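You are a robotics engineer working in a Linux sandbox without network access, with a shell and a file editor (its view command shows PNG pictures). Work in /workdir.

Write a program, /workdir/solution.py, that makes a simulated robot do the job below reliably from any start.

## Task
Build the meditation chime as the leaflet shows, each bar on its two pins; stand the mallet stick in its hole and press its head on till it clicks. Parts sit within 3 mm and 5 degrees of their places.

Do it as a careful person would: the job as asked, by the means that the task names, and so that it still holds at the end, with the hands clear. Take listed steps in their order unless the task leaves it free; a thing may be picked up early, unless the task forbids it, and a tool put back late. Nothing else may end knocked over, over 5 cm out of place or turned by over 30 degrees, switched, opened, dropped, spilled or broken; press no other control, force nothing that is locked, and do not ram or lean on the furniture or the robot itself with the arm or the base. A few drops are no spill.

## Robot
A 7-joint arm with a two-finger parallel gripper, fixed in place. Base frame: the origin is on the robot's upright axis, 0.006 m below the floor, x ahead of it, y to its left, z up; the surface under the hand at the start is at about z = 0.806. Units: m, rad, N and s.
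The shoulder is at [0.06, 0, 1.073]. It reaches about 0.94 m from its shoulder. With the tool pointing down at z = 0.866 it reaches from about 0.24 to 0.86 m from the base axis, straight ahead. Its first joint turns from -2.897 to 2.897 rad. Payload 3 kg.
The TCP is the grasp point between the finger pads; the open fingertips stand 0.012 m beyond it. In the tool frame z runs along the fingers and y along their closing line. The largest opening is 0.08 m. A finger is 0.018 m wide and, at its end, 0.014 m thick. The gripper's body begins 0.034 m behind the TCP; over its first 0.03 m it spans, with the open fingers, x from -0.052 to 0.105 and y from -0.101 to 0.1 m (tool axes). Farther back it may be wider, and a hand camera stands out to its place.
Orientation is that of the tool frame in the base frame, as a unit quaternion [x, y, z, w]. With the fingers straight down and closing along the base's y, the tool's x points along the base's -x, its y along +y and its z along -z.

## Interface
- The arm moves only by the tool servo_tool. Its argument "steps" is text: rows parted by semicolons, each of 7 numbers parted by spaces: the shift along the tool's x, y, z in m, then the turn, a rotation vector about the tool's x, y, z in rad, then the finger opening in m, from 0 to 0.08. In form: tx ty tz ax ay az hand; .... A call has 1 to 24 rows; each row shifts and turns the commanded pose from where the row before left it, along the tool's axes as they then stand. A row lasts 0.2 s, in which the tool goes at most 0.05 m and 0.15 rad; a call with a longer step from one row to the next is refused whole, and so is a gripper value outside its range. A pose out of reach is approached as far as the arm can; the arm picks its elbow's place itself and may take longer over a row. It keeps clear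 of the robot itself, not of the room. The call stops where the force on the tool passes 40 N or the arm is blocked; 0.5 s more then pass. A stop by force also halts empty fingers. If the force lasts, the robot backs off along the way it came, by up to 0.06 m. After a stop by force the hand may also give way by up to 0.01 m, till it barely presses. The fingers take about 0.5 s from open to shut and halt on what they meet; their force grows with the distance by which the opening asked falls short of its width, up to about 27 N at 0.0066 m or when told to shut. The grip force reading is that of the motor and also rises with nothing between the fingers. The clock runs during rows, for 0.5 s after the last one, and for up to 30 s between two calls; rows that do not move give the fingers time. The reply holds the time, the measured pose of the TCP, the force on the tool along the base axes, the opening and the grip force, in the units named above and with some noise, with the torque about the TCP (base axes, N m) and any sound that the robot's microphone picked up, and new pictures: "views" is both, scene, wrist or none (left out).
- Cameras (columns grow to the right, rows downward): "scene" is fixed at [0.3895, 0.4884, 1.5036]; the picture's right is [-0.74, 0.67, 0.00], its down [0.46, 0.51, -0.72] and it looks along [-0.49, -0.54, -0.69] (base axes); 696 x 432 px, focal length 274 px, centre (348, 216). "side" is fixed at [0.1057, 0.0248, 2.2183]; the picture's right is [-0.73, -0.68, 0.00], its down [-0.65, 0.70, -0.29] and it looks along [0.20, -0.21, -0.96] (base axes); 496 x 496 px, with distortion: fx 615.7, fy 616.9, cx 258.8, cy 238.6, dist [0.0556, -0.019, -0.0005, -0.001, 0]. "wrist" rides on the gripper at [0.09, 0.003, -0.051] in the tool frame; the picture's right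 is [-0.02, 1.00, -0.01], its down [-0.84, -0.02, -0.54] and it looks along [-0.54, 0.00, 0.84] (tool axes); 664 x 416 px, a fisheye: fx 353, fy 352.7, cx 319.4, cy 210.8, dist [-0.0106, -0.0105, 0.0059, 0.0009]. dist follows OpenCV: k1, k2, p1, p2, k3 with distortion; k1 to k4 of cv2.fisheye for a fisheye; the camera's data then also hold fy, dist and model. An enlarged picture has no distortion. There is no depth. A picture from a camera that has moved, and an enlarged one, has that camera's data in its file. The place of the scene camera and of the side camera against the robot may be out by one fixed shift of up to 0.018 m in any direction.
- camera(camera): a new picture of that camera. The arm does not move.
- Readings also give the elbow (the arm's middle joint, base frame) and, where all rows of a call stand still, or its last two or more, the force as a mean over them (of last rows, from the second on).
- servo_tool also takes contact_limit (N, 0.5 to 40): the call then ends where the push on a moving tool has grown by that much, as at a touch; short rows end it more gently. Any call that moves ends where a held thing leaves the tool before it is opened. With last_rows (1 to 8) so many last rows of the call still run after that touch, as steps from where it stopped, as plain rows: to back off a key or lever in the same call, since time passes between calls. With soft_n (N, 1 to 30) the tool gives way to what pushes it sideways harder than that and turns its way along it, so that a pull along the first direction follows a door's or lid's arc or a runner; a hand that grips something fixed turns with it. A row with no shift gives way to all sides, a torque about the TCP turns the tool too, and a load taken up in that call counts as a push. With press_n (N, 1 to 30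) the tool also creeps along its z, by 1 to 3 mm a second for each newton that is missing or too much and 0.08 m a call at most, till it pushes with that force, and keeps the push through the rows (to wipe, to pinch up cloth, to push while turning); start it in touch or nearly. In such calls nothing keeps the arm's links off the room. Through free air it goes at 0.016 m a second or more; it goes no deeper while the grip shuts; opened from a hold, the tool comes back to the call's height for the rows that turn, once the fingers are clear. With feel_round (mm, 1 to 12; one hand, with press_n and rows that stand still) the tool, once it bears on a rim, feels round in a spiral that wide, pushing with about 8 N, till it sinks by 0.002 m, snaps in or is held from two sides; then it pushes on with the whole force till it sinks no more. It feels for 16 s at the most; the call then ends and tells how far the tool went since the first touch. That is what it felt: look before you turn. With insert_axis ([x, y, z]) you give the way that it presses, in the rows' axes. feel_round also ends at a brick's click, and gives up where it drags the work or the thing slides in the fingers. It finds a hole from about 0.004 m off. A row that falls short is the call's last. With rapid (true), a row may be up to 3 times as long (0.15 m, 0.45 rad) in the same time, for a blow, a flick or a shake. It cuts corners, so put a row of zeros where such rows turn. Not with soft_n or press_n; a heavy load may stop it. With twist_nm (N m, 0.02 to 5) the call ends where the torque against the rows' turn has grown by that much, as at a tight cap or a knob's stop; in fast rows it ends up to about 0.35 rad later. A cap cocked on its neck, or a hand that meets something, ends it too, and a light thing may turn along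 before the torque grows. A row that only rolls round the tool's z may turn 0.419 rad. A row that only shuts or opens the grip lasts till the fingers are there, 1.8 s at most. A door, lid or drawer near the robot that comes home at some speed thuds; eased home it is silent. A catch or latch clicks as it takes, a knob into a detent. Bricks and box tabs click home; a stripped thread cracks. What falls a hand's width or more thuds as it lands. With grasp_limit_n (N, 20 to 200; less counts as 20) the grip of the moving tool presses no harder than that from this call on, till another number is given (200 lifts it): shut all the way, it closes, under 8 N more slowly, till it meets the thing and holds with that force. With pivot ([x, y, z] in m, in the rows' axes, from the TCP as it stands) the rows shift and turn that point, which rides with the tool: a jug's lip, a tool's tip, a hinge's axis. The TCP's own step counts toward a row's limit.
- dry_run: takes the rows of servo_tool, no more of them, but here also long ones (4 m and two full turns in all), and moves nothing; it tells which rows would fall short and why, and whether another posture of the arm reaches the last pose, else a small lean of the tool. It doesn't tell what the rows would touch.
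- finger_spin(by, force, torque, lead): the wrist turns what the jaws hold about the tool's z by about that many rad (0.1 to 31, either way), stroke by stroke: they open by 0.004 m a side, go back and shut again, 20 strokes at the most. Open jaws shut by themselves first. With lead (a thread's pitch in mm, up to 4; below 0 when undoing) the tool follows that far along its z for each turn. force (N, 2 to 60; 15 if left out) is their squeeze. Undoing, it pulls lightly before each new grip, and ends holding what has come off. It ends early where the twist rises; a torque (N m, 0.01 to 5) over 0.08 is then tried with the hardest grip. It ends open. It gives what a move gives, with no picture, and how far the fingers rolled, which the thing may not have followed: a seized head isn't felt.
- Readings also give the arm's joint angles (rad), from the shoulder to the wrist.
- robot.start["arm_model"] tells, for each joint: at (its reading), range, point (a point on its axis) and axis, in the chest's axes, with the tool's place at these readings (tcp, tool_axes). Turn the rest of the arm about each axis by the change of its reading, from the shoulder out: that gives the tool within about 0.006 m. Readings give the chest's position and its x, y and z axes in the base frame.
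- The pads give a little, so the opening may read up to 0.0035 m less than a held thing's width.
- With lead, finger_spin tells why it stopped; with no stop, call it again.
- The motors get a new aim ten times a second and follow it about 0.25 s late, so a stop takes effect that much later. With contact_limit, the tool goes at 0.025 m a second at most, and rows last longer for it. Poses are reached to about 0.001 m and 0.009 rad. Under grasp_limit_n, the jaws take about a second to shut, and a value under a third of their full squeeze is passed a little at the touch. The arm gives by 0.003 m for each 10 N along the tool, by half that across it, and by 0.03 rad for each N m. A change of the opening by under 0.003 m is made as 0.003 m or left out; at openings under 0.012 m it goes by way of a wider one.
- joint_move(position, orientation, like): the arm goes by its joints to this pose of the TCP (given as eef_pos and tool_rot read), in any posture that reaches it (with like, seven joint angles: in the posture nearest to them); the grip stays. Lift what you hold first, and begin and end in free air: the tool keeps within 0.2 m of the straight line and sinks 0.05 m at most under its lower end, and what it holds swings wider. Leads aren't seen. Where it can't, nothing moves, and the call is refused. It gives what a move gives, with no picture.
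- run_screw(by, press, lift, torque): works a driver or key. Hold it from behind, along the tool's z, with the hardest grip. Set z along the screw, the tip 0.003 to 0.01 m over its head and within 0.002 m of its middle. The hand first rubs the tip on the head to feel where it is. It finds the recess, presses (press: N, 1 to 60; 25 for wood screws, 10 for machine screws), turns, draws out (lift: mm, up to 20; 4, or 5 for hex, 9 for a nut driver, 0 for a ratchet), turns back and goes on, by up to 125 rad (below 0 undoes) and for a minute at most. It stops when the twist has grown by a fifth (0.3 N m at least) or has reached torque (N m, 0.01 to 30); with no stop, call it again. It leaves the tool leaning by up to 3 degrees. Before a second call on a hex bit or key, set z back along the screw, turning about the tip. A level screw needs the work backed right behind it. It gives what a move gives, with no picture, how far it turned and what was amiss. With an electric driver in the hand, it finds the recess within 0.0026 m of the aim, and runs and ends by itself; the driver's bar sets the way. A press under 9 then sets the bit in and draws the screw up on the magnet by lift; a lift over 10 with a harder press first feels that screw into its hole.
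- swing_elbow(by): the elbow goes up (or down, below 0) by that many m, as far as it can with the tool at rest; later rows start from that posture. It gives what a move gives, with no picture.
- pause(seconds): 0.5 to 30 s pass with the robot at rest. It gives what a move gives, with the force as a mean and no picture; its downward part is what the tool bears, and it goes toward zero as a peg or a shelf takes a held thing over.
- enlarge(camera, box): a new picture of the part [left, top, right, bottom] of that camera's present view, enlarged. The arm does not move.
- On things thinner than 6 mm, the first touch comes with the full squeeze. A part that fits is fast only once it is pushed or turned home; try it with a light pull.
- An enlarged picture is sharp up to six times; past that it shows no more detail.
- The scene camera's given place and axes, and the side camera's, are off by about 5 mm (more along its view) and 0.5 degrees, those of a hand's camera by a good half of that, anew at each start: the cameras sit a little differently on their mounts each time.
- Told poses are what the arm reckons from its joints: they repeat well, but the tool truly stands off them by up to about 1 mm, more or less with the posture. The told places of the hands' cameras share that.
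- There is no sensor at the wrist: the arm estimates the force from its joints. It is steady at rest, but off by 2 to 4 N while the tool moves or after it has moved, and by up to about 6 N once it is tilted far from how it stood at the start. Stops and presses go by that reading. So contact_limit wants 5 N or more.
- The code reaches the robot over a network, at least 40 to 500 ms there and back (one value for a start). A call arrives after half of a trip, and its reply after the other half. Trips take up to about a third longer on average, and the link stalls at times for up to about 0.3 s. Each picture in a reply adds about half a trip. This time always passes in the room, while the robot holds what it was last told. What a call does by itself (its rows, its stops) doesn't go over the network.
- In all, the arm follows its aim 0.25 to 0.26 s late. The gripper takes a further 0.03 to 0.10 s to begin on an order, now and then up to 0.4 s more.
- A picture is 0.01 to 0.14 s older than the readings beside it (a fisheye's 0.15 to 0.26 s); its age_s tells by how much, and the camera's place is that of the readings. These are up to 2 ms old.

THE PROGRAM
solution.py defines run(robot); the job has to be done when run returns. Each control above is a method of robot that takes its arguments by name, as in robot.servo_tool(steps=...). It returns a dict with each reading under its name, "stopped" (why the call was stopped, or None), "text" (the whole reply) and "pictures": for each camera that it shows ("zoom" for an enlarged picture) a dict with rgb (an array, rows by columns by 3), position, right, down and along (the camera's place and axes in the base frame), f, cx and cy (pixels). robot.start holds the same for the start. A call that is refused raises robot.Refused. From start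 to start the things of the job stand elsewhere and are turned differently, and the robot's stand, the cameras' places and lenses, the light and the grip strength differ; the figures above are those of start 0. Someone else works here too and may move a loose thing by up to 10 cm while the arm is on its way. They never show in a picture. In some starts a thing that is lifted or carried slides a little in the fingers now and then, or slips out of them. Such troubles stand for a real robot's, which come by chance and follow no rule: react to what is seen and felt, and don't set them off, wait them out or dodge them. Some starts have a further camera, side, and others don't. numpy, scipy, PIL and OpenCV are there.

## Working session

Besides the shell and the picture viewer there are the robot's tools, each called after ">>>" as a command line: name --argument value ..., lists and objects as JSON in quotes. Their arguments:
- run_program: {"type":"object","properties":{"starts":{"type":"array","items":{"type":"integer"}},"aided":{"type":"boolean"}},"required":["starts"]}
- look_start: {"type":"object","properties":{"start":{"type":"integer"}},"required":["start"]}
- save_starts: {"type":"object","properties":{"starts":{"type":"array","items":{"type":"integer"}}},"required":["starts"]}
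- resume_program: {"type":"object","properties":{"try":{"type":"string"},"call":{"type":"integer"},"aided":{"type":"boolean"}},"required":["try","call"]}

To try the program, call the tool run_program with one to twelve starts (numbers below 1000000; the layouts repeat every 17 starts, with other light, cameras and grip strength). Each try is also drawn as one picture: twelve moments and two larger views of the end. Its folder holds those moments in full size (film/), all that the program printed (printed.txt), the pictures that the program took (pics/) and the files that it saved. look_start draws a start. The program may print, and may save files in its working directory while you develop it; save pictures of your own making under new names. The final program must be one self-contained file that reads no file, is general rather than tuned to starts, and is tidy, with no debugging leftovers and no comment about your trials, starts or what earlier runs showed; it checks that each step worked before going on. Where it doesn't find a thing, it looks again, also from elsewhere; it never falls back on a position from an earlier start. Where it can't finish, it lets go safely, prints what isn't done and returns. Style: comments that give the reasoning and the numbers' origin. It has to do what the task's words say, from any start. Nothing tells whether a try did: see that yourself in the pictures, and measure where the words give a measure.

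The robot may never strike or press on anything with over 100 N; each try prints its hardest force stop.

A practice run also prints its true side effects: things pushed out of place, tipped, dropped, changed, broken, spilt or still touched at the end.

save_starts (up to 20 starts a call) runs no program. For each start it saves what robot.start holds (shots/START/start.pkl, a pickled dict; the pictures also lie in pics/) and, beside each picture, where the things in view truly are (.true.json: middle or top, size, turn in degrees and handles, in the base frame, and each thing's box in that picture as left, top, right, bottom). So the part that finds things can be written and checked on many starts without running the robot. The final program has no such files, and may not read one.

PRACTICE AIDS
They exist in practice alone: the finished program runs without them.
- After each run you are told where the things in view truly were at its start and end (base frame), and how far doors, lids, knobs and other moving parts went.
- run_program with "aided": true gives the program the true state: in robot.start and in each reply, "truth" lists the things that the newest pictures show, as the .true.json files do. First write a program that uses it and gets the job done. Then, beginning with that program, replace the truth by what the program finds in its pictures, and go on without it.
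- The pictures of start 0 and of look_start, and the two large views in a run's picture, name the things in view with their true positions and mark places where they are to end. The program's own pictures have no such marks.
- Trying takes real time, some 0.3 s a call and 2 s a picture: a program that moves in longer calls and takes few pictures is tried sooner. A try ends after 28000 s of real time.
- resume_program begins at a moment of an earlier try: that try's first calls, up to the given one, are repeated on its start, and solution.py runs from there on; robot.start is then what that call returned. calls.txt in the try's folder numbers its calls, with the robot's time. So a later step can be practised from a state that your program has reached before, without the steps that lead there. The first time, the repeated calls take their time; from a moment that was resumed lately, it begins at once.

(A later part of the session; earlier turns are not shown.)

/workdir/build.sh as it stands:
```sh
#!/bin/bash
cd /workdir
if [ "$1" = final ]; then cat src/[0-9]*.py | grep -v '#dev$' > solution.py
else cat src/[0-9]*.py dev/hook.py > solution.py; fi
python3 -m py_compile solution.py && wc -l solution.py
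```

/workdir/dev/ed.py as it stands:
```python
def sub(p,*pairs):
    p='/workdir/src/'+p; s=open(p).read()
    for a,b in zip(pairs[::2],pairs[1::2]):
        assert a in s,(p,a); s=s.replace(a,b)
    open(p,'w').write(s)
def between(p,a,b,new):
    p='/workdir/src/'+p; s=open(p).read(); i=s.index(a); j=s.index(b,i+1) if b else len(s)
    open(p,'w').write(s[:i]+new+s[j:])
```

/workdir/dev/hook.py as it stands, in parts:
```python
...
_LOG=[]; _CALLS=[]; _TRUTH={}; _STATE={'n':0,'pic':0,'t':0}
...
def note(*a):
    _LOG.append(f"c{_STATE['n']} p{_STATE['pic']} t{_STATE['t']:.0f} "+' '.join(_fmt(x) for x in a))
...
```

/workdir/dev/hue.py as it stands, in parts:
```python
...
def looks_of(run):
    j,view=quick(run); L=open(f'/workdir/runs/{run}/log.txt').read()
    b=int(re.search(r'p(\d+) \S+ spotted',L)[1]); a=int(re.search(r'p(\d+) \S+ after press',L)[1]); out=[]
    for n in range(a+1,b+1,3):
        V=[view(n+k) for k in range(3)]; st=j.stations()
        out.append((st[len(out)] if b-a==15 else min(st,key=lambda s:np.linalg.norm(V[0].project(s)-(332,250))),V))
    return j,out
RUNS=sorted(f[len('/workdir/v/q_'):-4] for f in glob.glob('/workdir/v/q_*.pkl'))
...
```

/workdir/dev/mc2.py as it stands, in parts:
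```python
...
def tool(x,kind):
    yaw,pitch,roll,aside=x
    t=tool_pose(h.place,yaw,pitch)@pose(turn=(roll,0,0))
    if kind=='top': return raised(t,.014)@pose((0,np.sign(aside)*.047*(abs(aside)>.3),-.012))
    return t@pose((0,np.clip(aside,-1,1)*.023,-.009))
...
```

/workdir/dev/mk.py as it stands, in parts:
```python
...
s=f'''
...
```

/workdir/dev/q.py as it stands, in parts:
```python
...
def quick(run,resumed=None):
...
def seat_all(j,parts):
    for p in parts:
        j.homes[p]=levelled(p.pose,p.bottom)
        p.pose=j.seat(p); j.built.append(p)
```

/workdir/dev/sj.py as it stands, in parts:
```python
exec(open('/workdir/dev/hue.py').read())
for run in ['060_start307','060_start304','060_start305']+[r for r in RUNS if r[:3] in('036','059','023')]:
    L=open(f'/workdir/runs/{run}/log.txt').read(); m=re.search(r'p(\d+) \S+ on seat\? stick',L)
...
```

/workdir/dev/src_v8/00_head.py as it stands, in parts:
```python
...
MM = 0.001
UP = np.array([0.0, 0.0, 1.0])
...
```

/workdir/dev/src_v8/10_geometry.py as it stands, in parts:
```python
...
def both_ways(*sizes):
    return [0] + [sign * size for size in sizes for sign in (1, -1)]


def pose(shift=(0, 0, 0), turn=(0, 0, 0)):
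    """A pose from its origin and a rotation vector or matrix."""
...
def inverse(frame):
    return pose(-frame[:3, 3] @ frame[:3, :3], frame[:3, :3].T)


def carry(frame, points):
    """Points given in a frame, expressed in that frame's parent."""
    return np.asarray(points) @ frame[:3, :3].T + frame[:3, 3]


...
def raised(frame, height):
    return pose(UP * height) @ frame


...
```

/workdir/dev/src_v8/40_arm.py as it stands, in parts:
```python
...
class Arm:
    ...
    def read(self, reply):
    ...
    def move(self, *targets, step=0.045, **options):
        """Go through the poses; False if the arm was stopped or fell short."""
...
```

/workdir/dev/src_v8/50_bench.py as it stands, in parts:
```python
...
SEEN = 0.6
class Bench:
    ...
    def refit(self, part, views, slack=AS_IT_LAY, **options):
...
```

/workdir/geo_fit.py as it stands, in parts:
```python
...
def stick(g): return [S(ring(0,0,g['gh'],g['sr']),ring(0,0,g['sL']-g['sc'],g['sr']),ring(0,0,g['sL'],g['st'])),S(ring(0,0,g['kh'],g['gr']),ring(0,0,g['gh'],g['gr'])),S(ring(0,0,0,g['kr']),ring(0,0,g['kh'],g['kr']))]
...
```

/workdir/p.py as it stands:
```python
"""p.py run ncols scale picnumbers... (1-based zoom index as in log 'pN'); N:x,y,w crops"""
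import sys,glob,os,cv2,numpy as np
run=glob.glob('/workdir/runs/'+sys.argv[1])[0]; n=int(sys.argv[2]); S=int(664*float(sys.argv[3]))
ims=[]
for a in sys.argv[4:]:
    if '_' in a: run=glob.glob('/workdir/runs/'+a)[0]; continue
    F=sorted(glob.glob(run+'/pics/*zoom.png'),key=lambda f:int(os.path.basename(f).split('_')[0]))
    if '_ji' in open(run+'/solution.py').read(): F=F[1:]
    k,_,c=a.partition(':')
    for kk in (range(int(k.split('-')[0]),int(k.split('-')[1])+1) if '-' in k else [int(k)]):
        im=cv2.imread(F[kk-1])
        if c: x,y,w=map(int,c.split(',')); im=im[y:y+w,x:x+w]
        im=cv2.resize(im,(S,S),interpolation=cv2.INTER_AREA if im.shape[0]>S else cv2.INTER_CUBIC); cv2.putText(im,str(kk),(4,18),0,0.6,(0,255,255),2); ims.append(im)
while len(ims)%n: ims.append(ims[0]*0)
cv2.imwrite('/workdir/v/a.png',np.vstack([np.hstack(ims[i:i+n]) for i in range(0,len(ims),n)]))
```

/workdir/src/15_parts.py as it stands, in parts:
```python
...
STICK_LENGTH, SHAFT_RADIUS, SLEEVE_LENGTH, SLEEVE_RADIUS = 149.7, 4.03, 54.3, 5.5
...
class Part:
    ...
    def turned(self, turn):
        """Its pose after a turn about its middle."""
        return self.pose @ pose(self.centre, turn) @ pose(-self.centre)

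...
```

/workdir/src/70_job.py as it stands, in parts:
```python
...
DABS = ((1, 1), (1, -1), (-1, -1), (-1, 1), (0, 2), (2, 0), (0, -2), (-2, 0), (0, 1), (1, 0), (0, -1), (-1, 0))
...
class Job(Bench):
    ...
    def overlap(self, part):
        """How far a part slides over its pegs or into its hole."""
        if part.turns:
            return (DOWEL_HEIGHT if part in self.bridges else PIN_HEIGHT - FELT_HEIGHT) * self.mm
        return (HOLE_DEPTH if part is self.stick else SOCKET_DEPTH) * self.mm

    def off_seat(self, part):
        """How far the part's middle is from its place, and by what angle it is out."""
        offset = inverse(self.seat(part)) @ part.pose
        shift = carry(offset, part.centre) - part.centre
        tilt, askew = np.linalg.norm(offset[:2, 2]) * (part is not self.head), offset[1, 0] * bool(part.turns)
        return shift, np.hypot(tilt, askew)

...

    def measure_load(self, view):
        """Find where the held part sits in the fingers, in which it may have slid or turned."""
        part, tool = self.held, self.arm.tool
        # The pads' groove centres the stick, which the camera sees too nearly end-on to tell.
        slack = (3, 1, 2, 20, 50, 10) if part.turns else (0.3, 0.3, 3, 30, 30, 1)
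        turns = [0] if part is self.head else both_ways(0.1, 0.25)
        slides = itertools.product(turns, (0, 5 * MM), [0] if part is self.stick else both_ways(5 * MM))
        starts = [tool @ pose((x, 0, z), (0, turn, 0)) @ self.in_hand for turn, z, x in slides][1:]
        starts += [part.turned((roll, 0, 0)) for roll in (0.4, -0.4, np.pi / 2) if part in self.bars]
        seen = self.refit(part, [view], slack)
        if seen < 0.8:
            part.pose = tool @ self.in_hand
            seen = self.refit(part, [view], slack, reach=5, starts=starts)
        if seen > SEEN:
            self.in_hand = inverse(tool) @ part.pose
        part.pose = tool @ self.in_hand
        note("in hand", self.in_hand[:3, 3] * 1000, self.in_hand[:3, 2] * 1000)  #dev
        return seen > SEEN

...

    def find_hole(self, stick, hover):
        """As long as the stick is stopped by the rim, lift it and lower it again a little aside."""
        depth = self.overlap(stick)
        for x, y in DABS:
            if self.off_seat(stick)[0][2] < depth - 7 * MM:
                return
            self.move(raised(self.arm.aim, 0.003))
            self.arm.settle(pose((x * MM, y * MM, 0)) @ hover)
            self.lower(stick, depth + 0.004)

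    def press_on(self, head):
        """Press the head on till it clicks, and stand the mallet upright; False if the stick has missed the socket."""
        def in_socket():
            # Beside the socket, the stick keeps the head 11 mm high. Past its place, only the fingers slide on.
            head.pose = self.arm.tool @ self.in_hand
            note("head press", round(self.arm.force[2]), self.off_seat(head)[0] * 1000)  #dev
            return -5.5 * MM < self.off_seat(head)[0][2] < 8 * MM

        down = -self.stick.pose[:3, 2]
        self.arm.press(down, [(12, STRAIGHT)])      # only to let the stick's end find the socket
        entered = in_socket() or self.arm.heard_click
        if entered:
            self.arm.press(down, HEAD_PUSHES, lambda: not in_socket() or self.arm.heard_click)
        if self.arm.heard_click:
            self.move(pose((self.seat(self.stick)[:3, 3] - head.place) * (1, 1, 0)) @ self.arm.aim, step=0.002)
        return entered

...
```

>>> run_program --starts '[310,312,313,314,315,316]'

```text
start 310: the program ran to its end; ended at 745 s after 442 calls; force stops 0; side effects: none; picture: runs/062_start310/film.png
truly, at the start (base frame, m): chime base middle [0.421, -0.02, 0.821], turned -92.0 degrees; pin bridge middle [0.593, -0.008, 0.821], turned 87.0 degrees; pin bridge middle [0.644, -0.004, 0.821], turned -100.0 degrees; chime bar middle [0.474, 0.407, 0.817], turned 71.0 degrees; chime bar middle [0.375, -0.311, 0.817], turned 101.0 degrees; chime bar middle [0.453, 0.297, 0.817], turned -94.0 degrees; chime bar middle [0.436, 0.216, 0.817], turned -83.0 degrees; chime bar middle [0.376, -0.232, 0.817], turned -104.0 degrees; chime bar middle [0.445, 0.337, 0.817], turned 84.0 degrees; chime bar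 middle [0.374, -0.409, 0.817], turned 102.0 degrees; chime bar middle [0.371, -0.358, 0.817], turned 90.0 degrees; mallet stick middle [0.611, -0.193, 0.88], turned 29.0 degrees; mallet head middle [0.638, 0.271, 0.808], turned 164.0 degrees; bar board middle [0.451, 0.311, 0.804], turned -99.0 degrees; pink shorts middle [0.476, 0.76, 0.827], its own corners (two of the hem, then the upper outer ends) [[0.525, 0.743, 0.797], [0.522, 0.863, 0.797], [0.412, 0.886, 0.8], [0.377, 0.75, 0.801]], the middle of its top edge [0.459, 0.838, 0.797], 17% lying open
truly, at the end (base frame, m): chime base middle [0.421, -0.02, 0.821], turned -92.0 degrees; pin bridge middle [0.386, -0.005, 0.851], turned 91.0 degrees; pin bridge middle [0.458, -0.008, 0.851], turned -95.0 degrees; chime bar middle [0.427, 0.115, 0.858], turned 88.0 degrees; chime bar middle [0.425, 0.08, 0.858], turned 88.0 degrees; chime bar middle [0.424, 0.046, 0.858], turned -92.0 degrees; chime bar middle [0.422, 0.011, 0.858], turned -92.0 degrees; chime bar middle [0.421, -0.025, 0.858], turned -92.0 degrees; chime bar middle [0.42, -0.058, 0.858], turned 88.0 degrees; chime bar middle [0.42, -0.093, 0.858], turned 88.0 degrees; chime bar middle [0.417, -0.128, 0.858], turned 88.0 degrees; mallet stick middle [0.417, -0.168, 0.883], turned 25.0 degrees; mallet head middle [0.417, -0.168, 0.961], turned 102.0 degrees; bar board middle [0.382, -0.335, 0.804], turned -93.0 degrees; add key middle [0.578, -0.383, 0.854], slid to -0.0 (shut 0.0, open 0.002); bridge board middle [0.622, -0.01, 0.81], turned -93.0 degrees
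truly, parts that move: middle bench drawer slides from 0 (shut) to 360 (open) mm: 0 at the start, 0 to 0 on the way, 0 at the end; add key slides from 0 (shut) to 2 (open) mm: -0 at the start, -0 to -0 on the way, -0 at the end; start key slides from 0 (shut) to 2 (open) mm: -0 at the start, -0 to -0 on the way, -0 at the end; mat spray trigger turns from 0 (shut) to 20 (open) degrees: -0 at the start, -0 to -0 on the way, -0 at the end
The chime is built, and the mallet stands in its hole with its head on.

start 312: the program ran to its end; ended at 1038 s after 642 calls; force stops 2, the hardest at 40 N; side effects: none; picture: runs/062_start312/film.png
truly, at the start (base frame, m): chime base middle [0.417, 0.451, 0.828], turned -54.0 degrees; pin bridge middle [0.544, 0.601, 0.828], turned 120.0 degrees; pin bridge middle [0.585, 0.627, 0.828], turned -55.0 degrees; chime bar middle [0.16, 0.661, 0.825], turned 120.0 degrees; chime bar middle [0.073, 0.753, 0.825], turned -44.0 degrees; chime bar middle [0.635, 0.25, 0.825], turned -19.0 degrees; chime bar middle [0.728, 0.167, 0.825], turned 145.0 degrees; chime bar middle [0.141, 0.69, 0.825], turned 119.0 degrees; chime bar middle [0.687, 0.199, 0.825], turned -54.0 degrees; chime bar middle [0.219, 0.605, 0.825], turned -40.0 degrees; chime bar middle [0.58, 0.275, 0.825], turned 139.0 degrees; mallet stick middle [0.661, 0.497, 0.885], turned -124.0 degrees; mallet head middle [0.424, 0.611, 0.816], turned 128.0 degrees; bar board middle [0.661, 0.21, 0.813], turned -47.0 degrees
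truly, at the end (base frame, m): chime base middle [0.417, 0.451, 0.828], turned -54.0 degrees; pin bridge middle [0.382, 0.441, 0.856], turned 129.0 degrees; pin bridge middle [0.438, 0.482, 0.856], turned 122.0 degrees; chime bar middle [0.343, 0.556, 0.863], turned 126.0 degrees; chime bar middle [0.361, 0.529, 0.863], turned -54.0 degrees; chime bar middle [0.38, 0.502, 0.863], turned -54.0 degrees; chime bar middle [0.4, 0.475, 0.863], turned 126.0 degrees; chime bar middle [0.419, 0.448, 0.863], turned 126.0 degrees; chime bar middle [0.438, 0.421, 0.863], turned -54.0 degrees; chime bar middle [0.457, 0.394, 0.863], turned -54.0 degrees; chime bar middle [0.477, 0.367, 0.863], turned 126.0 degrees; mallet stick middle [0.499, 0.336, 0.888], turned 167.0 degrees; mallet head middle [0.499, 0.336, 0.962], turned 101.0 degrees; bar board middle [0.662, 0.21, 0.813], turned -47.0 degrees; add key middle [0.786, 0.335, 0.863], slid to -0.0 (shut 0.0, open 0.002); bridge board middle [0.539, 0.622, 0.818], turned -45.0 degrees
truly, parts that move: middle bench drawer slides from 0 (shut) to 360 (open) mm: 53.5 at the start, 53.5 to 53.5 on the way, 53.5 at the end; add key slides from 0 (shut) to 2 (open) mm: -0 at the start, -0 to -0 on the way, -0 at the end; start key slides from 0 (shut) to 2 (open) mm: -0 at the start, -0 to -0 on the way, -0 at the end; clear key slides from 0 (shut) to 2 (open) mm: -0 at the start, -0 to -0 on the way, -0 at the end
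The chime is built, and the mallet stands in its hole with its head on.

start 313: the program ran to its end; ended at 854 s after 422 calls; force stops 0; side effects: none; picture: runs/062_start313/film.png
truly, at the start (base frame, m): chime base middle [0.49, 0.021, 0.831], turned -93.0 degrees; pin bridge middle [0.631, 0.07, 0.831], turned 78.0 degrees; pin bridge middle [0.67, 0.063, 0.831], turned -99.0 degrees; chime bar middle [0.416, 0.468, 0.828], turned 93.0 degrees; chime bar middle [0.406, -0.261, 0.828], turned 86.0 degrees; chime bar middle [0.429, 0.325, 0.828], turned 75.0 degrees; chime bar middle [0.405, -0.221, 0.828], turned -95.0 degrees; chime bar middle [0.406, 0.282, 0.828], turned 83.0 degrees; chime bar middle [0.432, -0.369, 0.828], turned -72.0 degrees; chime bar middle [0.441, 0.4, 0.828], turned 111.0 degrees; chime bar middle [0.404, -0.308, 0.828], turned -83.0 degrees; mallet stick middle [0.644, -0.112, 0.888], turned 77.0 degrees; mallet head middle [0.603, 0.245, 0.827], turned 142.0 degrees; add key middle [0.605, -0.311, 0.866], slid to -0.0 (shut 0.0, open 0.002); start key middle [0.602, -0.351, 0.866], slid to -0.0 (shut 0.0, open 0.002); bar board middle [0.418, -0.297, 0.815], turned -86.0 degrees
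truly, at the end (base frame, m): chime base middle [0.491, 0.021, 0.831], turned -93.0 degrees; pin bridge middle [0.456, 0.036, 0.86], turned 90.0 degrees; pin bridge middle [0.526, 0.032, 0.86], turned -96.0 degrees; chime bar middle [0.498, 0.15, 0.867], turned 87.0 degrees; chime bar middle [0.496, 0.116, 0.867], turned 87.0 degrees; chime bar middle [0.494, 0.084, 0.867], turned 87.0 degrees; chime bar middle [0.492, 0.05, 0.867], turned -93.0 degrees; chime bar middle [0.49, 0.017, 0.867], turned 87.0 degrees; chime bar middle [0.489, -0.016, 0.867], turned -93.0 degrees; chime bar middle [0.488, -0.05, 0.867], turned 87.0 degrees; chime bar middle [0.484, -0.082, 0.867], turned -93.0 degrees; mallet stick middle [0.484, -0.121, 0.891], turned 72.0 degrees; mallet head middle [0.484, -0.121, 0.966], turned 107.0 degrees; add key middle [0.605, -0.311, 0.866], slid to -0.0 (shut 0.0, open 0.002); bridge board middle [0.647, 0.063, 0.821], turned -90.0 degrees; bar board middle [0.418, -0.299, 0.815], turned -86.0 degrees
truly, parts that move: add key slides from 0 (shut) to 2 (open) mm: -0 at the start, -0 to -0 on the way, -0 at the end; start key slides from 0 (shut) to 2 (open) mm: -0 at the start, -0 to -0 on the way, -0 at the end; middle bench drawer slides from 0 (shut) to 360 (open) mm: 0 at the start, 0 to 0 on the way, 0 at the end; clear key slides from 0 (shut) to 2 (open) mm: -0 at the start, -0 to -0 on the way, -0 at the end
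The chime is built, and the mallet stands in its hole with its head on.

start 314: the program ran to its end; ended at 651 s after 385 calls; force stops 0; side effects: none; picture: runs/062_start314/film.png
truly, at the start (base frame, m): chime base middle [0.394, 0.424, 0.822], turned -45.0 degrees; pin bridge middle [0.514, 0.504, 0.822], turned 130.0 degrees; pin bridge middle [0.56, 0.546, 0.822], turned 130.0 degrees; chime bar middle [0.153, 0.642, 0.817], turned 119.0 degrees; chime bar middle [0.665, 0.06, 0.817], turned 162.0 degrees; chime bar middle [0.104, 0.744, 0.817], turned 109.0 degrees; chime bar middle [0.552, 0.161, 0.817], turned -48.0 degrees; chime bar middle [0.131, 0.688, 0.817], turned 113.0 degrees; chime bar middle [0.525, 0.226, 0.817], turned 135.0 degrees; chime bar middle [0.591, 0.13, 0.817], turned 127.0 degrees; chime bar middle [0.189, 0.583, 0.817], turned -78.0 degrees; mallet stick middle [0.652, 0.399, 0.881], turned 3.0 degrees; mallet head middle [0.323, 0.701, 0.809], turned 51.0 degrees; bar board middle [0.59, 0.144, 0.805], turned -45.0 degrees
truly, at the end (base frame, m): chime base middle [0.321, 0.387, 0.822], turned -50.0 degrees; pin bridge middle [0.286, 0.374, 0.851], turned 133.0 degrees; pin bridge middle [0.341, 0.42, 0.851], turned 127.0 degrees; chime bar middle [0.236, 0.489, 0.858], turned 130.0 degrees; chime bar middle [0.258, 0.463, 0.858], turned -50.0 degrees; chime bar middle [0.28, 0.436, 0.858], turned 130.0 degrees; chime bar middle [0.302, 0.41, 0.858], turned -50.0 degrees; chime bar middle [0.323, 0.384, 0.858], turned 130.0 degrees; chime bar middle [0.346, 0.358, 0.858], turned 130.0 degrees; chime bar middle [0.368, 0.331, 0.858], turned 130.0 degrees; chime bar middle [0.389, 0.305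, 0.858], turned -50.0 degrees; mallet stick middle [0.415, 0.276, 0.884], turned 12.0 degrees; mallet head middle [0.415, 0.277, 0.96], turned 30.0 degrees; bar board middle [0.59, 0.144, 0.805], turned -45.0 degrees; add key middle [0.744, 0.277, 0.856], slid to -0.0 (shut 0.0, open 0.002); bridge board middle [0.538, 0.539, 0.811], turned -51.0 degrees
truly, parts that move: middle bench drawer slides from 0 (shut) to 360 (open) mm: 0 at the start, 0 to 0 on the way, 0 at the end; add key slides from 0 (shut) to 2 (open) mm: -0 at the start, -0 to -0 on the way, -0 at the end; mat spray trigger turns from 0 (shut) to 20 (open) degrees: -0 at the start, -0 to -0 on the way, -0 at the end; start key slides from 0 (shut) to 2 (open) mm: -0 at the start, -0 to -0 on the way, -0 at the end; clear key slides from 0 (shut) to 2 (open) mm: -0 at the start, -0 to -0 on the way, -0 at the end
The chime is built, and the mallet stands in its hole with its head on.

start 315: the program ran to its end; ended at 702 s after 395 calls; force stops 2, the hardest at 40 N; side effects: none; picture: runs/062_start315/film.png
truly, at the start (base frame, m): chime base middle [0.375, 0.104, 0.822], turned -93.0 degrees; pin bridge middle [0.597, 0.159, 0.823], turned 79.0 degrees; pin bridge middle [0.632, 0.138, 0.823], turned 79.0 degrees; chime bar middle [0.404, -0.2, 0.818], turned -83.0 degrees; chime bar middle [0.414, 0.4, 0.818], turned 85.0 degrees; chime bar middle [0.397, -0.159, 0.818], turned -92.0 degrees; chime bar middle [0.411, -0.321, 0.818], turned 101.0 degrees; chime bar middle [0.422, 0.502, 0.818], turned -102.0 degrees; chime bar middle [0.408, 0.321, 0.818], turned -108.0 degrees; chime bar middle [0.387, -0.267, 0.818], turned -101.0 degrees; chime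 bar middle [0.4, 0.456, 0.818], turned -80.0 degrees; mallet stick middle [0.618, -0.043, 0.879], turned 122.0 degrees; mallet head middle [0.538, 0.161, 0.81], turned -82.0 degrees; bar board middle [0.403, -0.237, 0.807], turned -92.0 degrees; add key middle [0.58, -0.265, 0.858], slid to -0.0 (shut 0.0, open 0.002); bridge board middle [0.621, 0.149, 0.812], turned -92.0 degrees
truly, at the end (base frame, m): chime base middle [0.375, 0.104, 0.822], turned -93.0 degrees; pin bridge middle [0.343, 0.119, 0.851], turned 90.0 degrees; pin bridge middle [0.41, 0.115, 0.851], turned 83.0 degrees; chime bar middle [0.383, 0.23, 0.857], turned -93.0 degrees; chime bar middle [0.382, 0.198, 0.857], turned 87.0 degrees; chime bar middle [0.38, 0.166, 0.857], turned -94.0 degrees; chime bar middle [0.377, 0.133, 0.857], turned 87.0 degrees; chime bar middle [0.376, 0.101, 0.857], turned -93.0 degrees; chime bar middle [0.374, 0.068, 0.857], turned -93.0 degrees; chime bar middle [0.372, 0.035, 0.857], turned -93.0 degrees; chime bar middle [0.37, 0.003, 0.857], turned -93.0 degrees; mallet stick middle [0.368, -0.035, 0.881], turned 121.0 degrees; mallet head middle [0.368, -0.035, 0.955], turned -114.0 degrees; bar board middle [0.403, -0.237, 0.807], turned -92.0 degrees; add key middle [0.58, -0.265, 0.858], slid to -0.0 (shut 0.0, open 0.002); bridge board middle [0.621, 0.149, 0.812], turned -92.0 degrees
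truly, parts that move: add key slides from 0 (shut) to 2 (open) mm: -0 at the start, -0 to -0 on the way, -0 at the end; middle bench drawer slides from 0 (shut) to 360 (open) mm: 0 at the start, 0 to 0 on the way, 0 at the end; mat spray trigger turns from 0 (shut) to 20 (open) degrees: -0 at the start, -0 to -0 on the way, -0 at the end; start key slides from 0 (shut) to 2 (open) mm: -0 at the start, -0 to -0 on the way, -0 at the end; clear key slides from 0 (shut) to 2 (open) mm: -0 at the start, -0 to -0 on the way, -0 at the end; left bench drawer slides from 0 (shut) to 360 (open) mm: 0 at the start, 0 to 0 on the way, 0 at the end
The chime is built, and the mallet stands in its hole with its head on.

start 316: the program ran to its end; ended at 696 s after 392 calls; force stops 0; side effects: none; picture: runs/062_start316/film.png
truly, at the start (base frame, m): chime base middle [0.439, 0.027, 0.832], turned -87.0 degrees; pin bridge middle [0.572, 0.031, 0.833], turned 86.0 degrees; pin bridge middle [0.642, 0.008, 0.833], turned 91.0 degrees; chime bar middle [0.417, 0.351, 0.83], turned 73.0 degrees; chime bar middle [0.421, -0.302, 0.83], turned -96.0 degrees; chime bar middle [0.415, 0.407, 0.83], turned -103.0 degrees; chime bar middle [0.439, 0.457, 0.83], turned -116.0 degrees; chime bar middle [0.386, -0.408, 0.83], turned 94.0 degrees; chime bar middle [0.41, -0.353, 0.83], turned 100.0 degrees; chime bar middle [0.408, 0.28, 0.83], turned -104.0 degrees; chime bar middle [0.425, -0.248, 0.83], turned 70.0 degrees; mallet stick middle [0.565, -0.137, 0.89], turned 103.0 degrees; mallet head middle [0.575, 0.275, 0.82], turned 45.0 degrees; bridge board middle [0.599, 0.029, 0.822], turned -94.0 degrees; bar board middle [0.424, 0.358,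 0.817], turned -93.0 degrees; chime leaflet middle [0.803, 0.019, 0.941], turned -92.0 degrees
truly, at the end (base frame, m): chime base middle [0.439, 0.027, 0.832], turned -87.0 degrees; pin bridge middle [0.403, 0.038, 0.862], turned 97.0 degrees; pin bridge middle [0.474, 0.042, 0.862], turned 90.0 degrees; chime bar middle [0.432, 0.157, 0.869], turned 93.0 degrees; chime bar middle [0.434, 0.124, 0.869], turned -87.0 degrees; chime bar middle [0.435, 0.091, 0.869], turned -87.0 degrees; chime bar middle [0.437, 0.057, 0.869], turned -87.0 degrees; chime bar middle [0.44, 0.023, 0.869], turned 94.0 degrees; chime bar middle [0.44, -0.011, 0.869], turned 93.0 degrees; chime bar middle [0.442, -0.044, 0.869], turned -87.0 degrees; chime bar middle [0.445, -0.078, 0.869], turned 93.0 degrees; mallet stick middle [0.447, -0.117, 0.893], turned 111.0 degrees; mallet head middle [0.448, -0.117, 0.969], turned -12.0 degrees; bridge board middle [0.6, 0.028, 0.822], turned -94.0 degrees; add key middle [0.577, -0.326, 0.867], slid to -0.0 (shut 0.0, open 0.002); bar board middle [0.416, -0.319, 0.817], turned -97.0 degrees
truly, parts that move: middle bench drawer slides from 0 (shut) to 360 (open) mm: -0 at the start, -0 to -0 on the way, -0 at the end; mat spray trigger turns from 0 (shut) to 20 (open) degrees: -0 at the start, -0 to -0 on the way, -0 at the end; add key slides from 0 (shut) to 2 (open) mm: -0 at the start, -0 to -0 on the way, -0 at the end; start key slides from 0 (shut) to 2 (open) mm: -0 at the start, -0 to -0 on the way, -0 at the end; clear key slides from 0 (shut) to 2 (open) mm: -0 at the start, -0 to -0 on the way, -0 at the end
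The chime is built, and the mallet stands in its hole with its head on.
```

```bash
cd /workdir; ./T 062 | grep -v review | cut -c1-420; grep -h -B2 -A2 "passed its limit at" runs/062_start31{2,5}/log.txt | cut -c1-150
```

```text
#062_start310
p25 bridge: !p27:bridge isn't bri+ g7 L =0.7
p44 red: g2 !p46:red bar slipped blu+ red+ g2 L =1.5
p101 stick: g2 L L L =1.5
#062_start312
p85 stick: g14 L+ >p92:force on tool passed its limit at 40 N (re >p95:force on tool passed its limit at 40 N (re L+ layp101 !p104:stick isn't sti+ g35 L+ =0.9
#062_start313
p49 yellow: g2 L =3.2 =0.8
p97 head: !p102:head isn't hea+ g1 L P5 P21 =0.9
#062_start314
p25 bridge: g2 !p28:base isn't L =0.9
#062_start315 >p7:{'out of reach, approached as far as arm c >p10:force on tool passed its limit at 40 N (re red+ ora+ yel+ gre+ tea+ blu+ pur+ whi+ bri+ bri+ sti+ hea+
p37 red: g3 >p41:force on tool passed its limit at 40 N (re L =1.1
#062_start316
c368 p92 t604 chime 0.96 [-0.1 -0.0 -0.2 -0.0 -0.1 0.2] 
c368 p92 t604 is on? [-0.8 0.2 34.9] 0.00 0.98
c370 p92 t608   > servo_tool stopped in row 4: the force on the tool passed its limit at 40 N (the readings are from after the stop); the commanded po
c370 p92 t608 move ended stopped in row 4: the force on the tool passed its limit at 40 N (the  [-0.4 0.2 -1.5 -14.7 -13.8 0.6] [-1.3 -5.1 2.1]
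c371 p93 t608 refit stick 0.90 [-0.1 -0.0 0.4 3.3 8.5 -0.0] 
c371 p93 t608 in hand [-0.0 -0.0 -17.9] [-139.4 9.1 -990.2]
--
c381 p95 t619 chime 0.95 [0.1 0.1 -0.1 -0.1 0.1 0.3] 
c382 p95 t621 move ended stopped in row 3: the force on the tool changed by as much as was aske [-0.0 0.3 -8.4 2.0 15.2 -0.0] [0.6 -2.0 2.3]
c384 p95 t624   > servo_tool stopped in row 4: the force on the tool passed its limit at 40 N (the readings are from after the stop); the commanded po
c384 p95 t624 move ended stopped in row 4: the force on the tool passed its limit at 40 N (the  [-1.2 0.7 -4.1 -2.6 -2.8 0.3] [0.7 -4.9 -1.0]
c385 p96 t624 refit stick 0.82 [-0.0 0.2 1.0 5.2 21.1 -0.0] 
c385 p96 t624 in hand [-0.6 -0.0 -21.1] [-181.5 9.6 -983.3]
--
c27 p10 t57 agree 8 size 963.42 level 799.16 mount [0.6 -0.2 -5.9 -5.1 -2.8 -2.8] base [375.3 104.3 833.8]
c27 p10 t57 travel at 232.73
c30 p10 t68   > servo_tool stopped in row 12: the force on the tool passed its limit at 40 N (the readings are from after the stop); the commanded pos
c30 p10 t68 move ended stopped in row 12: the force on the tool passed its limit at 40 N (the [0.0 -0.2 -7.3 2.3 -1.7 0.2] [-2.3 -2.7 -0.8]
c30 p10 t68 touch base [0.0 -0.2 1.3] [-2.3 -2.7 -0.8]
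c31 p10 t71 touch base 0.76 [-5.6 -3.3 9.9]
--
c138 p41 t258 chime 0.91 [-0.1 -0.2 0.1 -1.4 -0.3 -1.1] 
c141 p41 t262 settled 2 [0.3 -0.1 -0.1 -2.0 -5.1 -4.3]
c142 p41 t266   > servo_tool stopped in row 15: the force on the tool passed its limit at 40 N (the readings are from after the stop); the commanded p
c142 p41 t266 move ended stopped in row 15: the force on the tool passed its limit at 40 N (the [0.3 -0.4 -2.1 -2.0 -5.1 -2.3] [-0.7 -1.2 -0.8]
c142 p41 t266 lowered [-0.3 0.3 0.6] [-0.7 -1.2 -0.8]
c143 p42 t266 refit red bar 0.99 [-0.1 -0.2 0.1 4.5 4.3 2.1] 
```

```bash
cd /workdir && ./P 062_start312 85 94 | grep -E "in hand|is on|lowered|seat|plan|grip|place cost" | cut -c1-100 | sed -E 's/(lowered \[[^]]*\]).*/\1/' | awk '/lowered/{printf "%s ", $5; next}{print}' | head -40; echo; for r in runs/0{59,60,62}_*; do echo -n "${r:14} "; awk '/===== stick/{f=1} /===== head/{f=0} f&&/lowered/{n++} END{printf "%d | ", n}' $r/log.txt; done; python3 p.py 062_start312 4 0.45 89 91 92 95
```

```text
p85 on seat? white bar [-0.8 -0.7 0.6] 0.58
p87 plan 13.88 2.33 [-0.0 0.0 -14.0] [0.0 -0.0 -57.3] -96.88 37.85
p88 plan 13.64 2.33 [-0.0 0.0 -14.0] [0.0 -0.0 -57.3] -90.99 37.85
p89 gripped 7.70 7.85 28.70 [0.1 -2.4 -1.2]
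p89 place cost 0.01
p90 in hand [0.5 -0.4 -15.9] [-96.1 4.6 -995.4]
p91 in hand [-0.1 -0.0 -17.1] [-111.2 9.8 -993.8]
34.1] 34.1] 34.1] 34.2] 34.0] 34.2] 34.1] 34.2] 34.2] 34.4] 34.5] 34.4] 34.3] p92 in hand [-0.0 0.0 -17.4] [-130.5 10.8 -991.4]
p92 is on? [-0.8 0.2 34.9] 0.00 0.98
p93 in hand [-0.0 -0.0 -17.9] [-139.4 9.1 -990.2]
p94 in hand [0.5 -0.1 -18.4] [-140.1 8.1 -990.1]

300 1 | 301 1 | 303 1 | 306 1 | 309 1 | 311 0 | 302 1 | 304 42 | 305 4 | 307 19 | 308 1 | 310 0 | 310 3 | 312 43 | 313 1 | 314 1 | 315 1 | 316 1 | 
```

View /workdir/v/a.png

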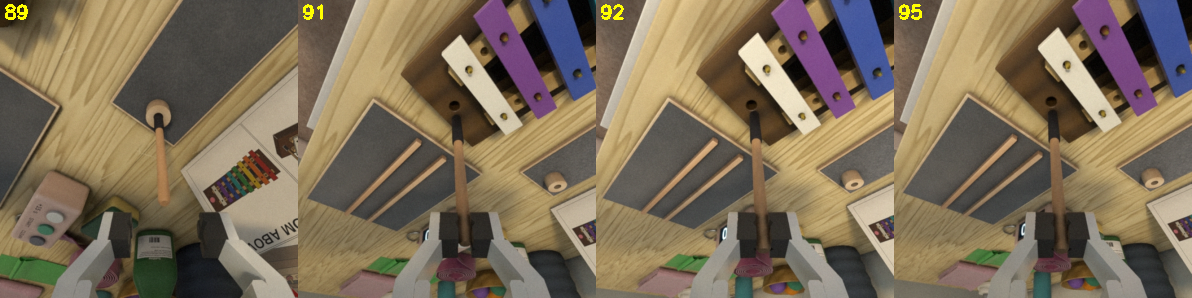

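```bash
cd /workdir; ./P 060_start304 106 122 | grep -E "in hand|is on|lowered|grip" | cut -c1-100 | awk '/lowered/{if(n++%6==0)printf "%s ", $5; next}{print}' | head -14
cat > dev/st.py <<'E'
exec(open('/workdir/dev/hue.py').read())
for run,ns in (('062_start312',(90,91,92)),('062_start313',None),('060_start304',None),('060_start307',(112,113))):
    j,view=quick(run); seat_all(j,[*j.bridges,*j.bars]); s=j.stick; L=open(f'/workdir/runs/{run}/log.txt').read()
    if not ns: ns=[int(x) for x in re.findall(r'p(\d+) \S+ in hand',L[L.index('===== stick'):])[:2]]
    for n in ns:
        v=view(n); out=[]
        for z in (-20,-14,-9,-4,1):
            s.pose=v.tool@pose((0,0,z*MM),(0,np.pi,0)); seen=j.refit(s,[v],(.3,.3,3,5,5,1),reach=3); h=inverse(v.tool)@s.pose
            out.append(f'{seen:.2f}@{h[2,3]*1000:.1f}/{h[0,2]*1000:.0f}')
        print(run[9:],n,*out)
E
python3 dev/st.py
```

```text
p109 gripped 8.50 8.70 30.90 [1.1 -0.9 0.7]
p110 in hand [0.2 0.0 -12.5] [19.8 3.3 -999.8]
p111 in hand [0.2 0.3 -12.7] [17.1 2.7 -999.8]
23.5] 23.5] 23.6] p112 in hand [0.2 -0.0 -12.8] [7.9 5.5 -1000.0]
p112 is on? [-1.4 -0.7 23.7] 0.00 0.32
p113 in hand [0.2 0.2 -12.8] [8.8 3.0 -1000.0]
23.5] 23.4] p114 in hand [0.2 -0.0 -13.4] [-0.8 4.8 -1000.0]
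p114 is on? [-1.3 -1.9 23.9] 0.00 0.57
p115 in hand [2.5 0.3 -14.3] [15.1 3.4 -999.9]
24.7] 24.6] p116 in hand [2.4 0.7 -14.6] [7.6 8.7 -999.9]
p116 is on? [-2.5 -2.2 24.8] 0.00 0.57
p117 in hand [2.4 0.4 -14.4] [8.1 5.1 -1000.0]
p118 in hand [2.4 0.4 -14.5] [7.2 9.1 -999.9]
p118 is on? [2.2 1.1 -3.1] 0.00 0.14
312 90 0.75@-19.7/0 0.85@-11.7/-6 0.98@-3.6/-11 0.97@-3.6/-11 0.99@-2.0/-3
312 91 0.76@-18.0/-2 0.83@-13.6/-12 0.94@-3.2/-9 0.94@-3.1/-9 0.93@0.2/7
312 92 0.81@-16.0/-8 0.84@-13.5/-7 0.96@-4.3/-25 0.91@0.8/-3 0.93@1.4/1
313 92 0.91@-14.4/-1 0.88@-14.4/-1 0.89@-12.2/11 0.74@-4.5/5 0.75@-2.1/6
313 93 0.91@-14.4/-1 0.92@-14.4/-1 0.91@-12.3/11 0.77@-6.0/3 0.77@-2.4/4
304 110 0.98@-17.8/-11 0.97@-14.8/3 0.94@-12.4/14 0.83@-3.9/2 0.85@-1.2/2
304 111 0.97@-17.9/-12 0.98@-14.8/1 0.94@-12.3/13 0.83@-3.5/3 0.83@-2.9/3
307 112 0.84@-18.5/-25 0.91@-15.3/-10 0.96@-11.8/5 0.86@-5.4/-6 0.86@-0.9/-3
307 113 0.92@-20.3/-15 0.91@-19.3/-10 0.90@-12.0/3 0.87@-7.3/5 0.77@1.1/-7
```

```bash
cd /workdir && python3 - <<'E'
import sys; sys.path.insert(0,'dev')
from ed import *
between('70_job.py','''    def measure_load(self, view):''','''        if seen > SEEN:
            self.in_hand''','''    def measure_load(self, view):
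        """Find where the held part sits in the fingers, in which it may have slid or turned."""
        part, tool = self.held, self.arm.tool
        slack = (3, 1, 2, 20, 50, 10) if part.turns else (0.3, 0.3, 3, 30, 30, 1)
        if part is self.stick:
            # Seen nearly end-on, its slide looks like a tilt. The pads' groove lets it slide far more easily.
            slid = [part.pose @ pose(-UP * down * MM) for down in (5, 10, 15)]
            seen, enough = self.refit(part, [view], (0.3, 0.3, 10, 2, 2, 1), starts=slid), 0.86
        else:
            seen, enough = self.refit(part, [view], slack), 0.8
        if seen < enough:
            part.pose = tool @ self.in_hand
            turns = [0] if part is self.head else both_ways(0.1, 0.25)
            slides = itertools.product(turns, (0, 5 * MM), [0] if part is self.stick else both_ways(5 * MM))
            starts = [tool @ pose((x, 0, z), (0, turn, 0)) @ self.in_hand for turn, z, x in slides][1:]
            starts += [part.turned((roll, 0, 0)) for roll in (0.4, -0.4, np.pi / 2) if part in self.bars]
            seen = self.refit(part, [view], slack, reach=5, starts=starts)
''')
between('70_job.py','''    def find_hole(self, stick, hover):''','''            self.move(raised(self.arm.aim, 0.003))''','''    def find_hole(self, stick, hover):
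        """As long as the stick is stopped by the rim, lift it and lower it again a little aside."""
        depth = self.overlap(stick)
        for x, y in DABS:
            height = self.off_seat(stick)[0][2] - depth
            if height < -7 * MM:
                return
            if abs(height) > 2 * MM:
                return self.correct_foot(stick, height)
''')
sub('70_job.py','''    def press_on(self, head):
''','''    def correct_foot(self, stick, height):
        """The foot met the base where it was thought that high: it lies farther along the camera's sight."""
        foot = carry(stick.pose, -UP * STICK_LENGTH * self.mm)
        sight = foot - (self.arm.tool @ self.camera.mount)[:3, 3]
        shift, lever = sight * height / -sight[2], foot - self.arm.tool[:3, 3]
        stick.pose = pose(foot + shift, np.cross(lever, shift) / (lever @ lever)) @ pose(-foot) @ stick.pose
        self.in_hand = inverse(self.arm.tool) @ stick.pose
        note("foot corrected", height * 1000, self.in_hand[:3, 3] * 1000, self.in_hand[:3, 2] * 1000)  #dev

    def press_on(self, head):
''')
E
cat > dev/st2.py <<'E'
exec(open('/workdir/dev/hue.py').read())
for run in [r for r in RUNS if r[:3] in('036','059','060','062','030')]:
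    L=open(f'/workdir/runs/{run}/log.txt').read()
    if '===== stick' not in L: continue
    L=L[L.index('===== stick'):]; j,view=quick(run); seat_all(j,[*j.bridges,*j.bars]); s=j.stick
    m=re.findall(r'p(\d+) \S+ in hand \[\S+ \S+ (\S+)\] \[(\S+) (\S+)',L)[:2]; nl=L.split('===== head')[0].count('lowered')
    j.held=s; j.in_hand=pose((0,0,-.014),(0,np.pi,0))
    for n,z,tx,ty in m:
        v=view(int(n)); j.arm.tool=v.tool; s.pose=v.tool@j.in_hand; _LOG.clear(); j.measure_load(v)
    h=j.in_hand*1000; print(run[9:],f'n{nl} old {z}/{tx}/{ty} new {h[2,3]:.1f}/{h[0,2]:.0f}/{h[1,2]:.0f}',*[l.split()[5] for l in _LOG if 'refit' in l],end=' | ')
E
python3 dev/st2.py
```

```text
102 n4 old -13.7/-9.5/-6.0 new -13.9/-3/-6 0.98 | 103 n1 old -14.7/-4.0/3.0 new -14.8/-3/3 0.95 | 104 n1 old -14.8/5.0/-2.1 new -14.7/3/-2 1.00 | 105 n1 old -14.8/2.5/1.6 new -14.7/-0/1 0.99 | 108 n14 old -12.6/12.6/1.4 new -15.0/-2/-0 0.96 | 109 n1 old -14.9/2.6/-0.0 new -14.8/1/-1 0.94 | 110 n2 old -13.5/13.6/-1.2 new -13.1/5/-1 0.93 | 112 n1 old -16.0/0.9/-1.0 new -16.2/2/-1 0.97 | 113 n1 old -15.3/-0.5/1.0 new -13.6/12/4 0.84 0.84 | 114 n1 old -14.5/8.1/2.1 new -14.4/3/2 0.95 | 116 n1 old -14.5/0.1/0.2 new -14.3/-2/-0 0.97 | 204 n17 old -13.5/8.1/-1.4 new -13.3/3/-1 0.97 | 209 n1 old -14.9/-3.8/0.9 new -15.0/-3/1 1.00 | 213 n14 old -12.1/7.1/-0.0 new -12.2/6/0 0.94 | 215 n1 old -14.5/1.4/3.2 new -14.5/1/3 0.88 | 217 n1 old -13.9/2.8/-0.6 new -13.9/3/-0 0.96 | 218 n31 old -13.7/-79.2/-1.1 new -1.9/-6/4 0.98 | 300 n1 old -13.8/-3.0/-0.1 new -13.8/-0/-0 0.90 | 301 n1 old -15.5/3.3/-0.5 new -15.4/-0/-1 0.98 | 303 n1 old -14.2/-3.1/-0.8 new -14.2/-1/-1 0.96 | 306 n1 old -14.2/0.4/0.1 new -14.2/1/-0 0.96 | 309 n1 old -14.8/-2.3/1.1 new -14.9/0/2 0.94 | 304 n42 old -12.7/17.1/2.7 new -14.7/1/0 0.98 |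 305 n4 old -14.0/-22.3/-1.8 new -13.4/-3/-1 0.85 0.87 | 307 n19 old -14.2/0.2/-3.5 new -14.0/-0/-3 0.95 | 312 n43 old -17.1/-111.2/9.8 new -3.3/-4/-0 0.95 | 313 n1 old -14.6/4.3/0.0 new -14.4/-1/0 0.91 | 
```

```bash
cd /workdir && python3 - <<'E'
import sys; sys.path.insert(0,'dev')
from ed import *
sub('70_job.py','''            seen, enough = self.refit(part, [view], (0.3, 0.3, 10, 2, 2, 1), starts=slid), 0.86
        else:
            seen, enough = self.refit(part, [view], slack), 0.8
        if seen < enough:
''','''            seen = self.refit(part, [view], (0.3, 0.3, 10, 2, 2, 1), starts=slid)
        else:
            seen = self.refit(part, [view], slack)
        if seen < 0.8:
''')
E
cat > dev/x_foot.py <<'E'

_ml=Job.measure_load; _N=[0]
def _m(self,view):
    r=_ml(self,view); _N[0]+=1
    if _N[0]==2: self.correct_foot(self.held,4*MM)
    return r
Job.measure_load=_m
_in=Job.install
Job.install=lambda s,p: None if p in s.built else _in(s,p)
E
python3 dev/mk.py 062_start312 stick x_foot.py
```

```text
call 305
```

>>> resume_program --try "062_start312" --call 305

```text
start 312: the program ran to its end; ended at 692 s after 95 calls; force stops 0; side effects: none; picture: runs/063_start312/film.png
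truly, at the start (base frame, m): chime base middle [0.417, 0.451, 0.828], turned -54.0 degrees; pin bridge middle [0.544, 0.601, 0.828], turned 120.0 degrees; pin bridge middle [0.585, 0.627, 0.828], turned -55.0 degrees; chime bar middle [0.16, 0.661, 0.825], turned 120.0 degrees; chime bar middle [0.073, 0.753, 0.825], turned -44.0 degrees; chime bar middle [0.635, 0.25, 0.825], turned -19.0 degrees; chime bar middle [0.728, 0.167, 0.825], turned 145.0 degrees; chime bar middle [0.141, 0.69, 0.825], turned 119.0 degrees; chime bar middle [0.687, 0.199, 0.825], turned -54.0 degrees; chime bar middle [0.219, 0.605, 0.825], turned -40.0 degrees; chime bar middle [0.58, 0.275, 0.825], turned 139.0 degrees; mallet stick middle [0.661, 0.497, 0.885], turned -124.0 degrees; mallet head middle [0.424, 0.611, 0.816], turned 128.0 degrees; bar board middle [0.661, 0.21, 0.813], turned -47.0 degrees
truly, at the end (base frame, m): chime base middle [0.417, 0.451, 0.828], turned -54.0 degrees; pin bridge middle [0.381, 0.441, 0.856], turned 129.0 degrees; pin bridge middle [0.438, 0.482, 0.856], turned 122.0 degrees; chime bar middle [0.343, 0.556, 0.863], turned 126.0 degrees; chime bar middle [0.361, 0.529, 0.863], turned -54.0 degrees; chime bar middle [0.38, 0.502, 0.863], turned -54.0 degrees; chime bar middle [0.4, 0.475, 0.863], turned 126.0 degrees; chime bar middle [0.418, 0.448, 0.863], turned 126.0 degrees; chime bar middle [0.438, 0.421, 0.863], turned -54.0 degrees; chime bar middle [0.457, 0.394, 0.863], turned -54.0 degrees; chime bar middle [0.477, 0.367, 0.863], turned 126.0 degrees; mallet stick middle [0.499, 0.337, 0.888], turned -125.0 degrees; mallet head middle [0.499, 0.337, 0.962], turned 98.0 degrees; bar board middle [0.662, 0.21, 0.813], turned -47.0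 degrees; add key middle [0.786, 0.335, 0.863], slid to -0.0 (shut 0.0, open 0.002); bridge board middle [0.539, 0.622, 0.818], turned -45.0 degrees
truly, parts that move: middle bench drawer slides from 0 (shut) to 360 (open) mm: 53.5 at the start, 53.5 to 53.5 on the way, 53.5 at the end; add key slides from 0 (shut) to 2 (open) mm: -0 at the start, -0 to -0 on the way, -0 at the end; start key slides from 0 (shut) to 2 (open) mm: -0 at the start, -0 to -0 on the way, -0 at the end; clear key slides from 0 (shut) to 2 (open) mm: -0 at the start, -0 to -0 on the way, -0 at the end
The chime is built, and the mallet stands in its hole with its head on.
```

```bash
cd /workdir && grep -E "foot|in hand|lowered|is on|on seat|head press" runs/063_start312/log.txt | cut -d' ' -f2,4- | cut -c1-90 | head -20; ./build.sh; rm -rf dev/src_v9; cp -r src dev/src_v9
```

```text
p5 in hand [0.0 -0.0 -1.0] [0.7 -0.3 -1000.0]
p6 in hand [0.0 -0.0 -1.2] [0.7 -0.3 -1000.0]
p6 foot corrected 4.00 [0.1 -0.0 2.8] [13.3 -1.2 -999.9]
p6 lowered [0.5 -0.0 19.5] [-0.1 -2.0 1.5]
p6 foot corrected -5.58 [0.2 -0.0 -2.7] [-3.2 -0.0 -1000.0]
p7 in hand [0.2 0.1 -1.3] [-2.6 5.5 -1000.0]
p7 is on? [-0.1 -0.9 23.7] 0.00 0.67
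p8 in hand [-0.1 0.0 -1.2] [-1.1 5.1 -1000.0]
p8 lowered [-0.3 0.5 -1.8] [0.4 -1.3 1.8]
p9 in hand [-0.1 -0.1 -1.9] [-1.0 6.3 -1000.0]
p9 is on? [-0.2 0.3 -1.4] 0.00 0.15
p12 on seat? stick [-0.0 0.3 -1.6] 0.29
p18 in hand [0.4 0.1 4.0] [200.5 2.8 -979.7]
p19 in hand [0.4 -0.2 3.8] [200.5 2.8 -979.7]
p19 lowered [-0.6 0.2 9.3] [-0.2 -1.0 3.1]
p19 head press 5 [-0.4 -0.6 6.3]
p19 head press 20 [-0.5 1.9 0.1]
p23 on seat? head [-0.0 0.7 -0.5] 0.00
p25 on seat? head [-0.1 0.6 0.2] 0.00
2169 solution.py
```

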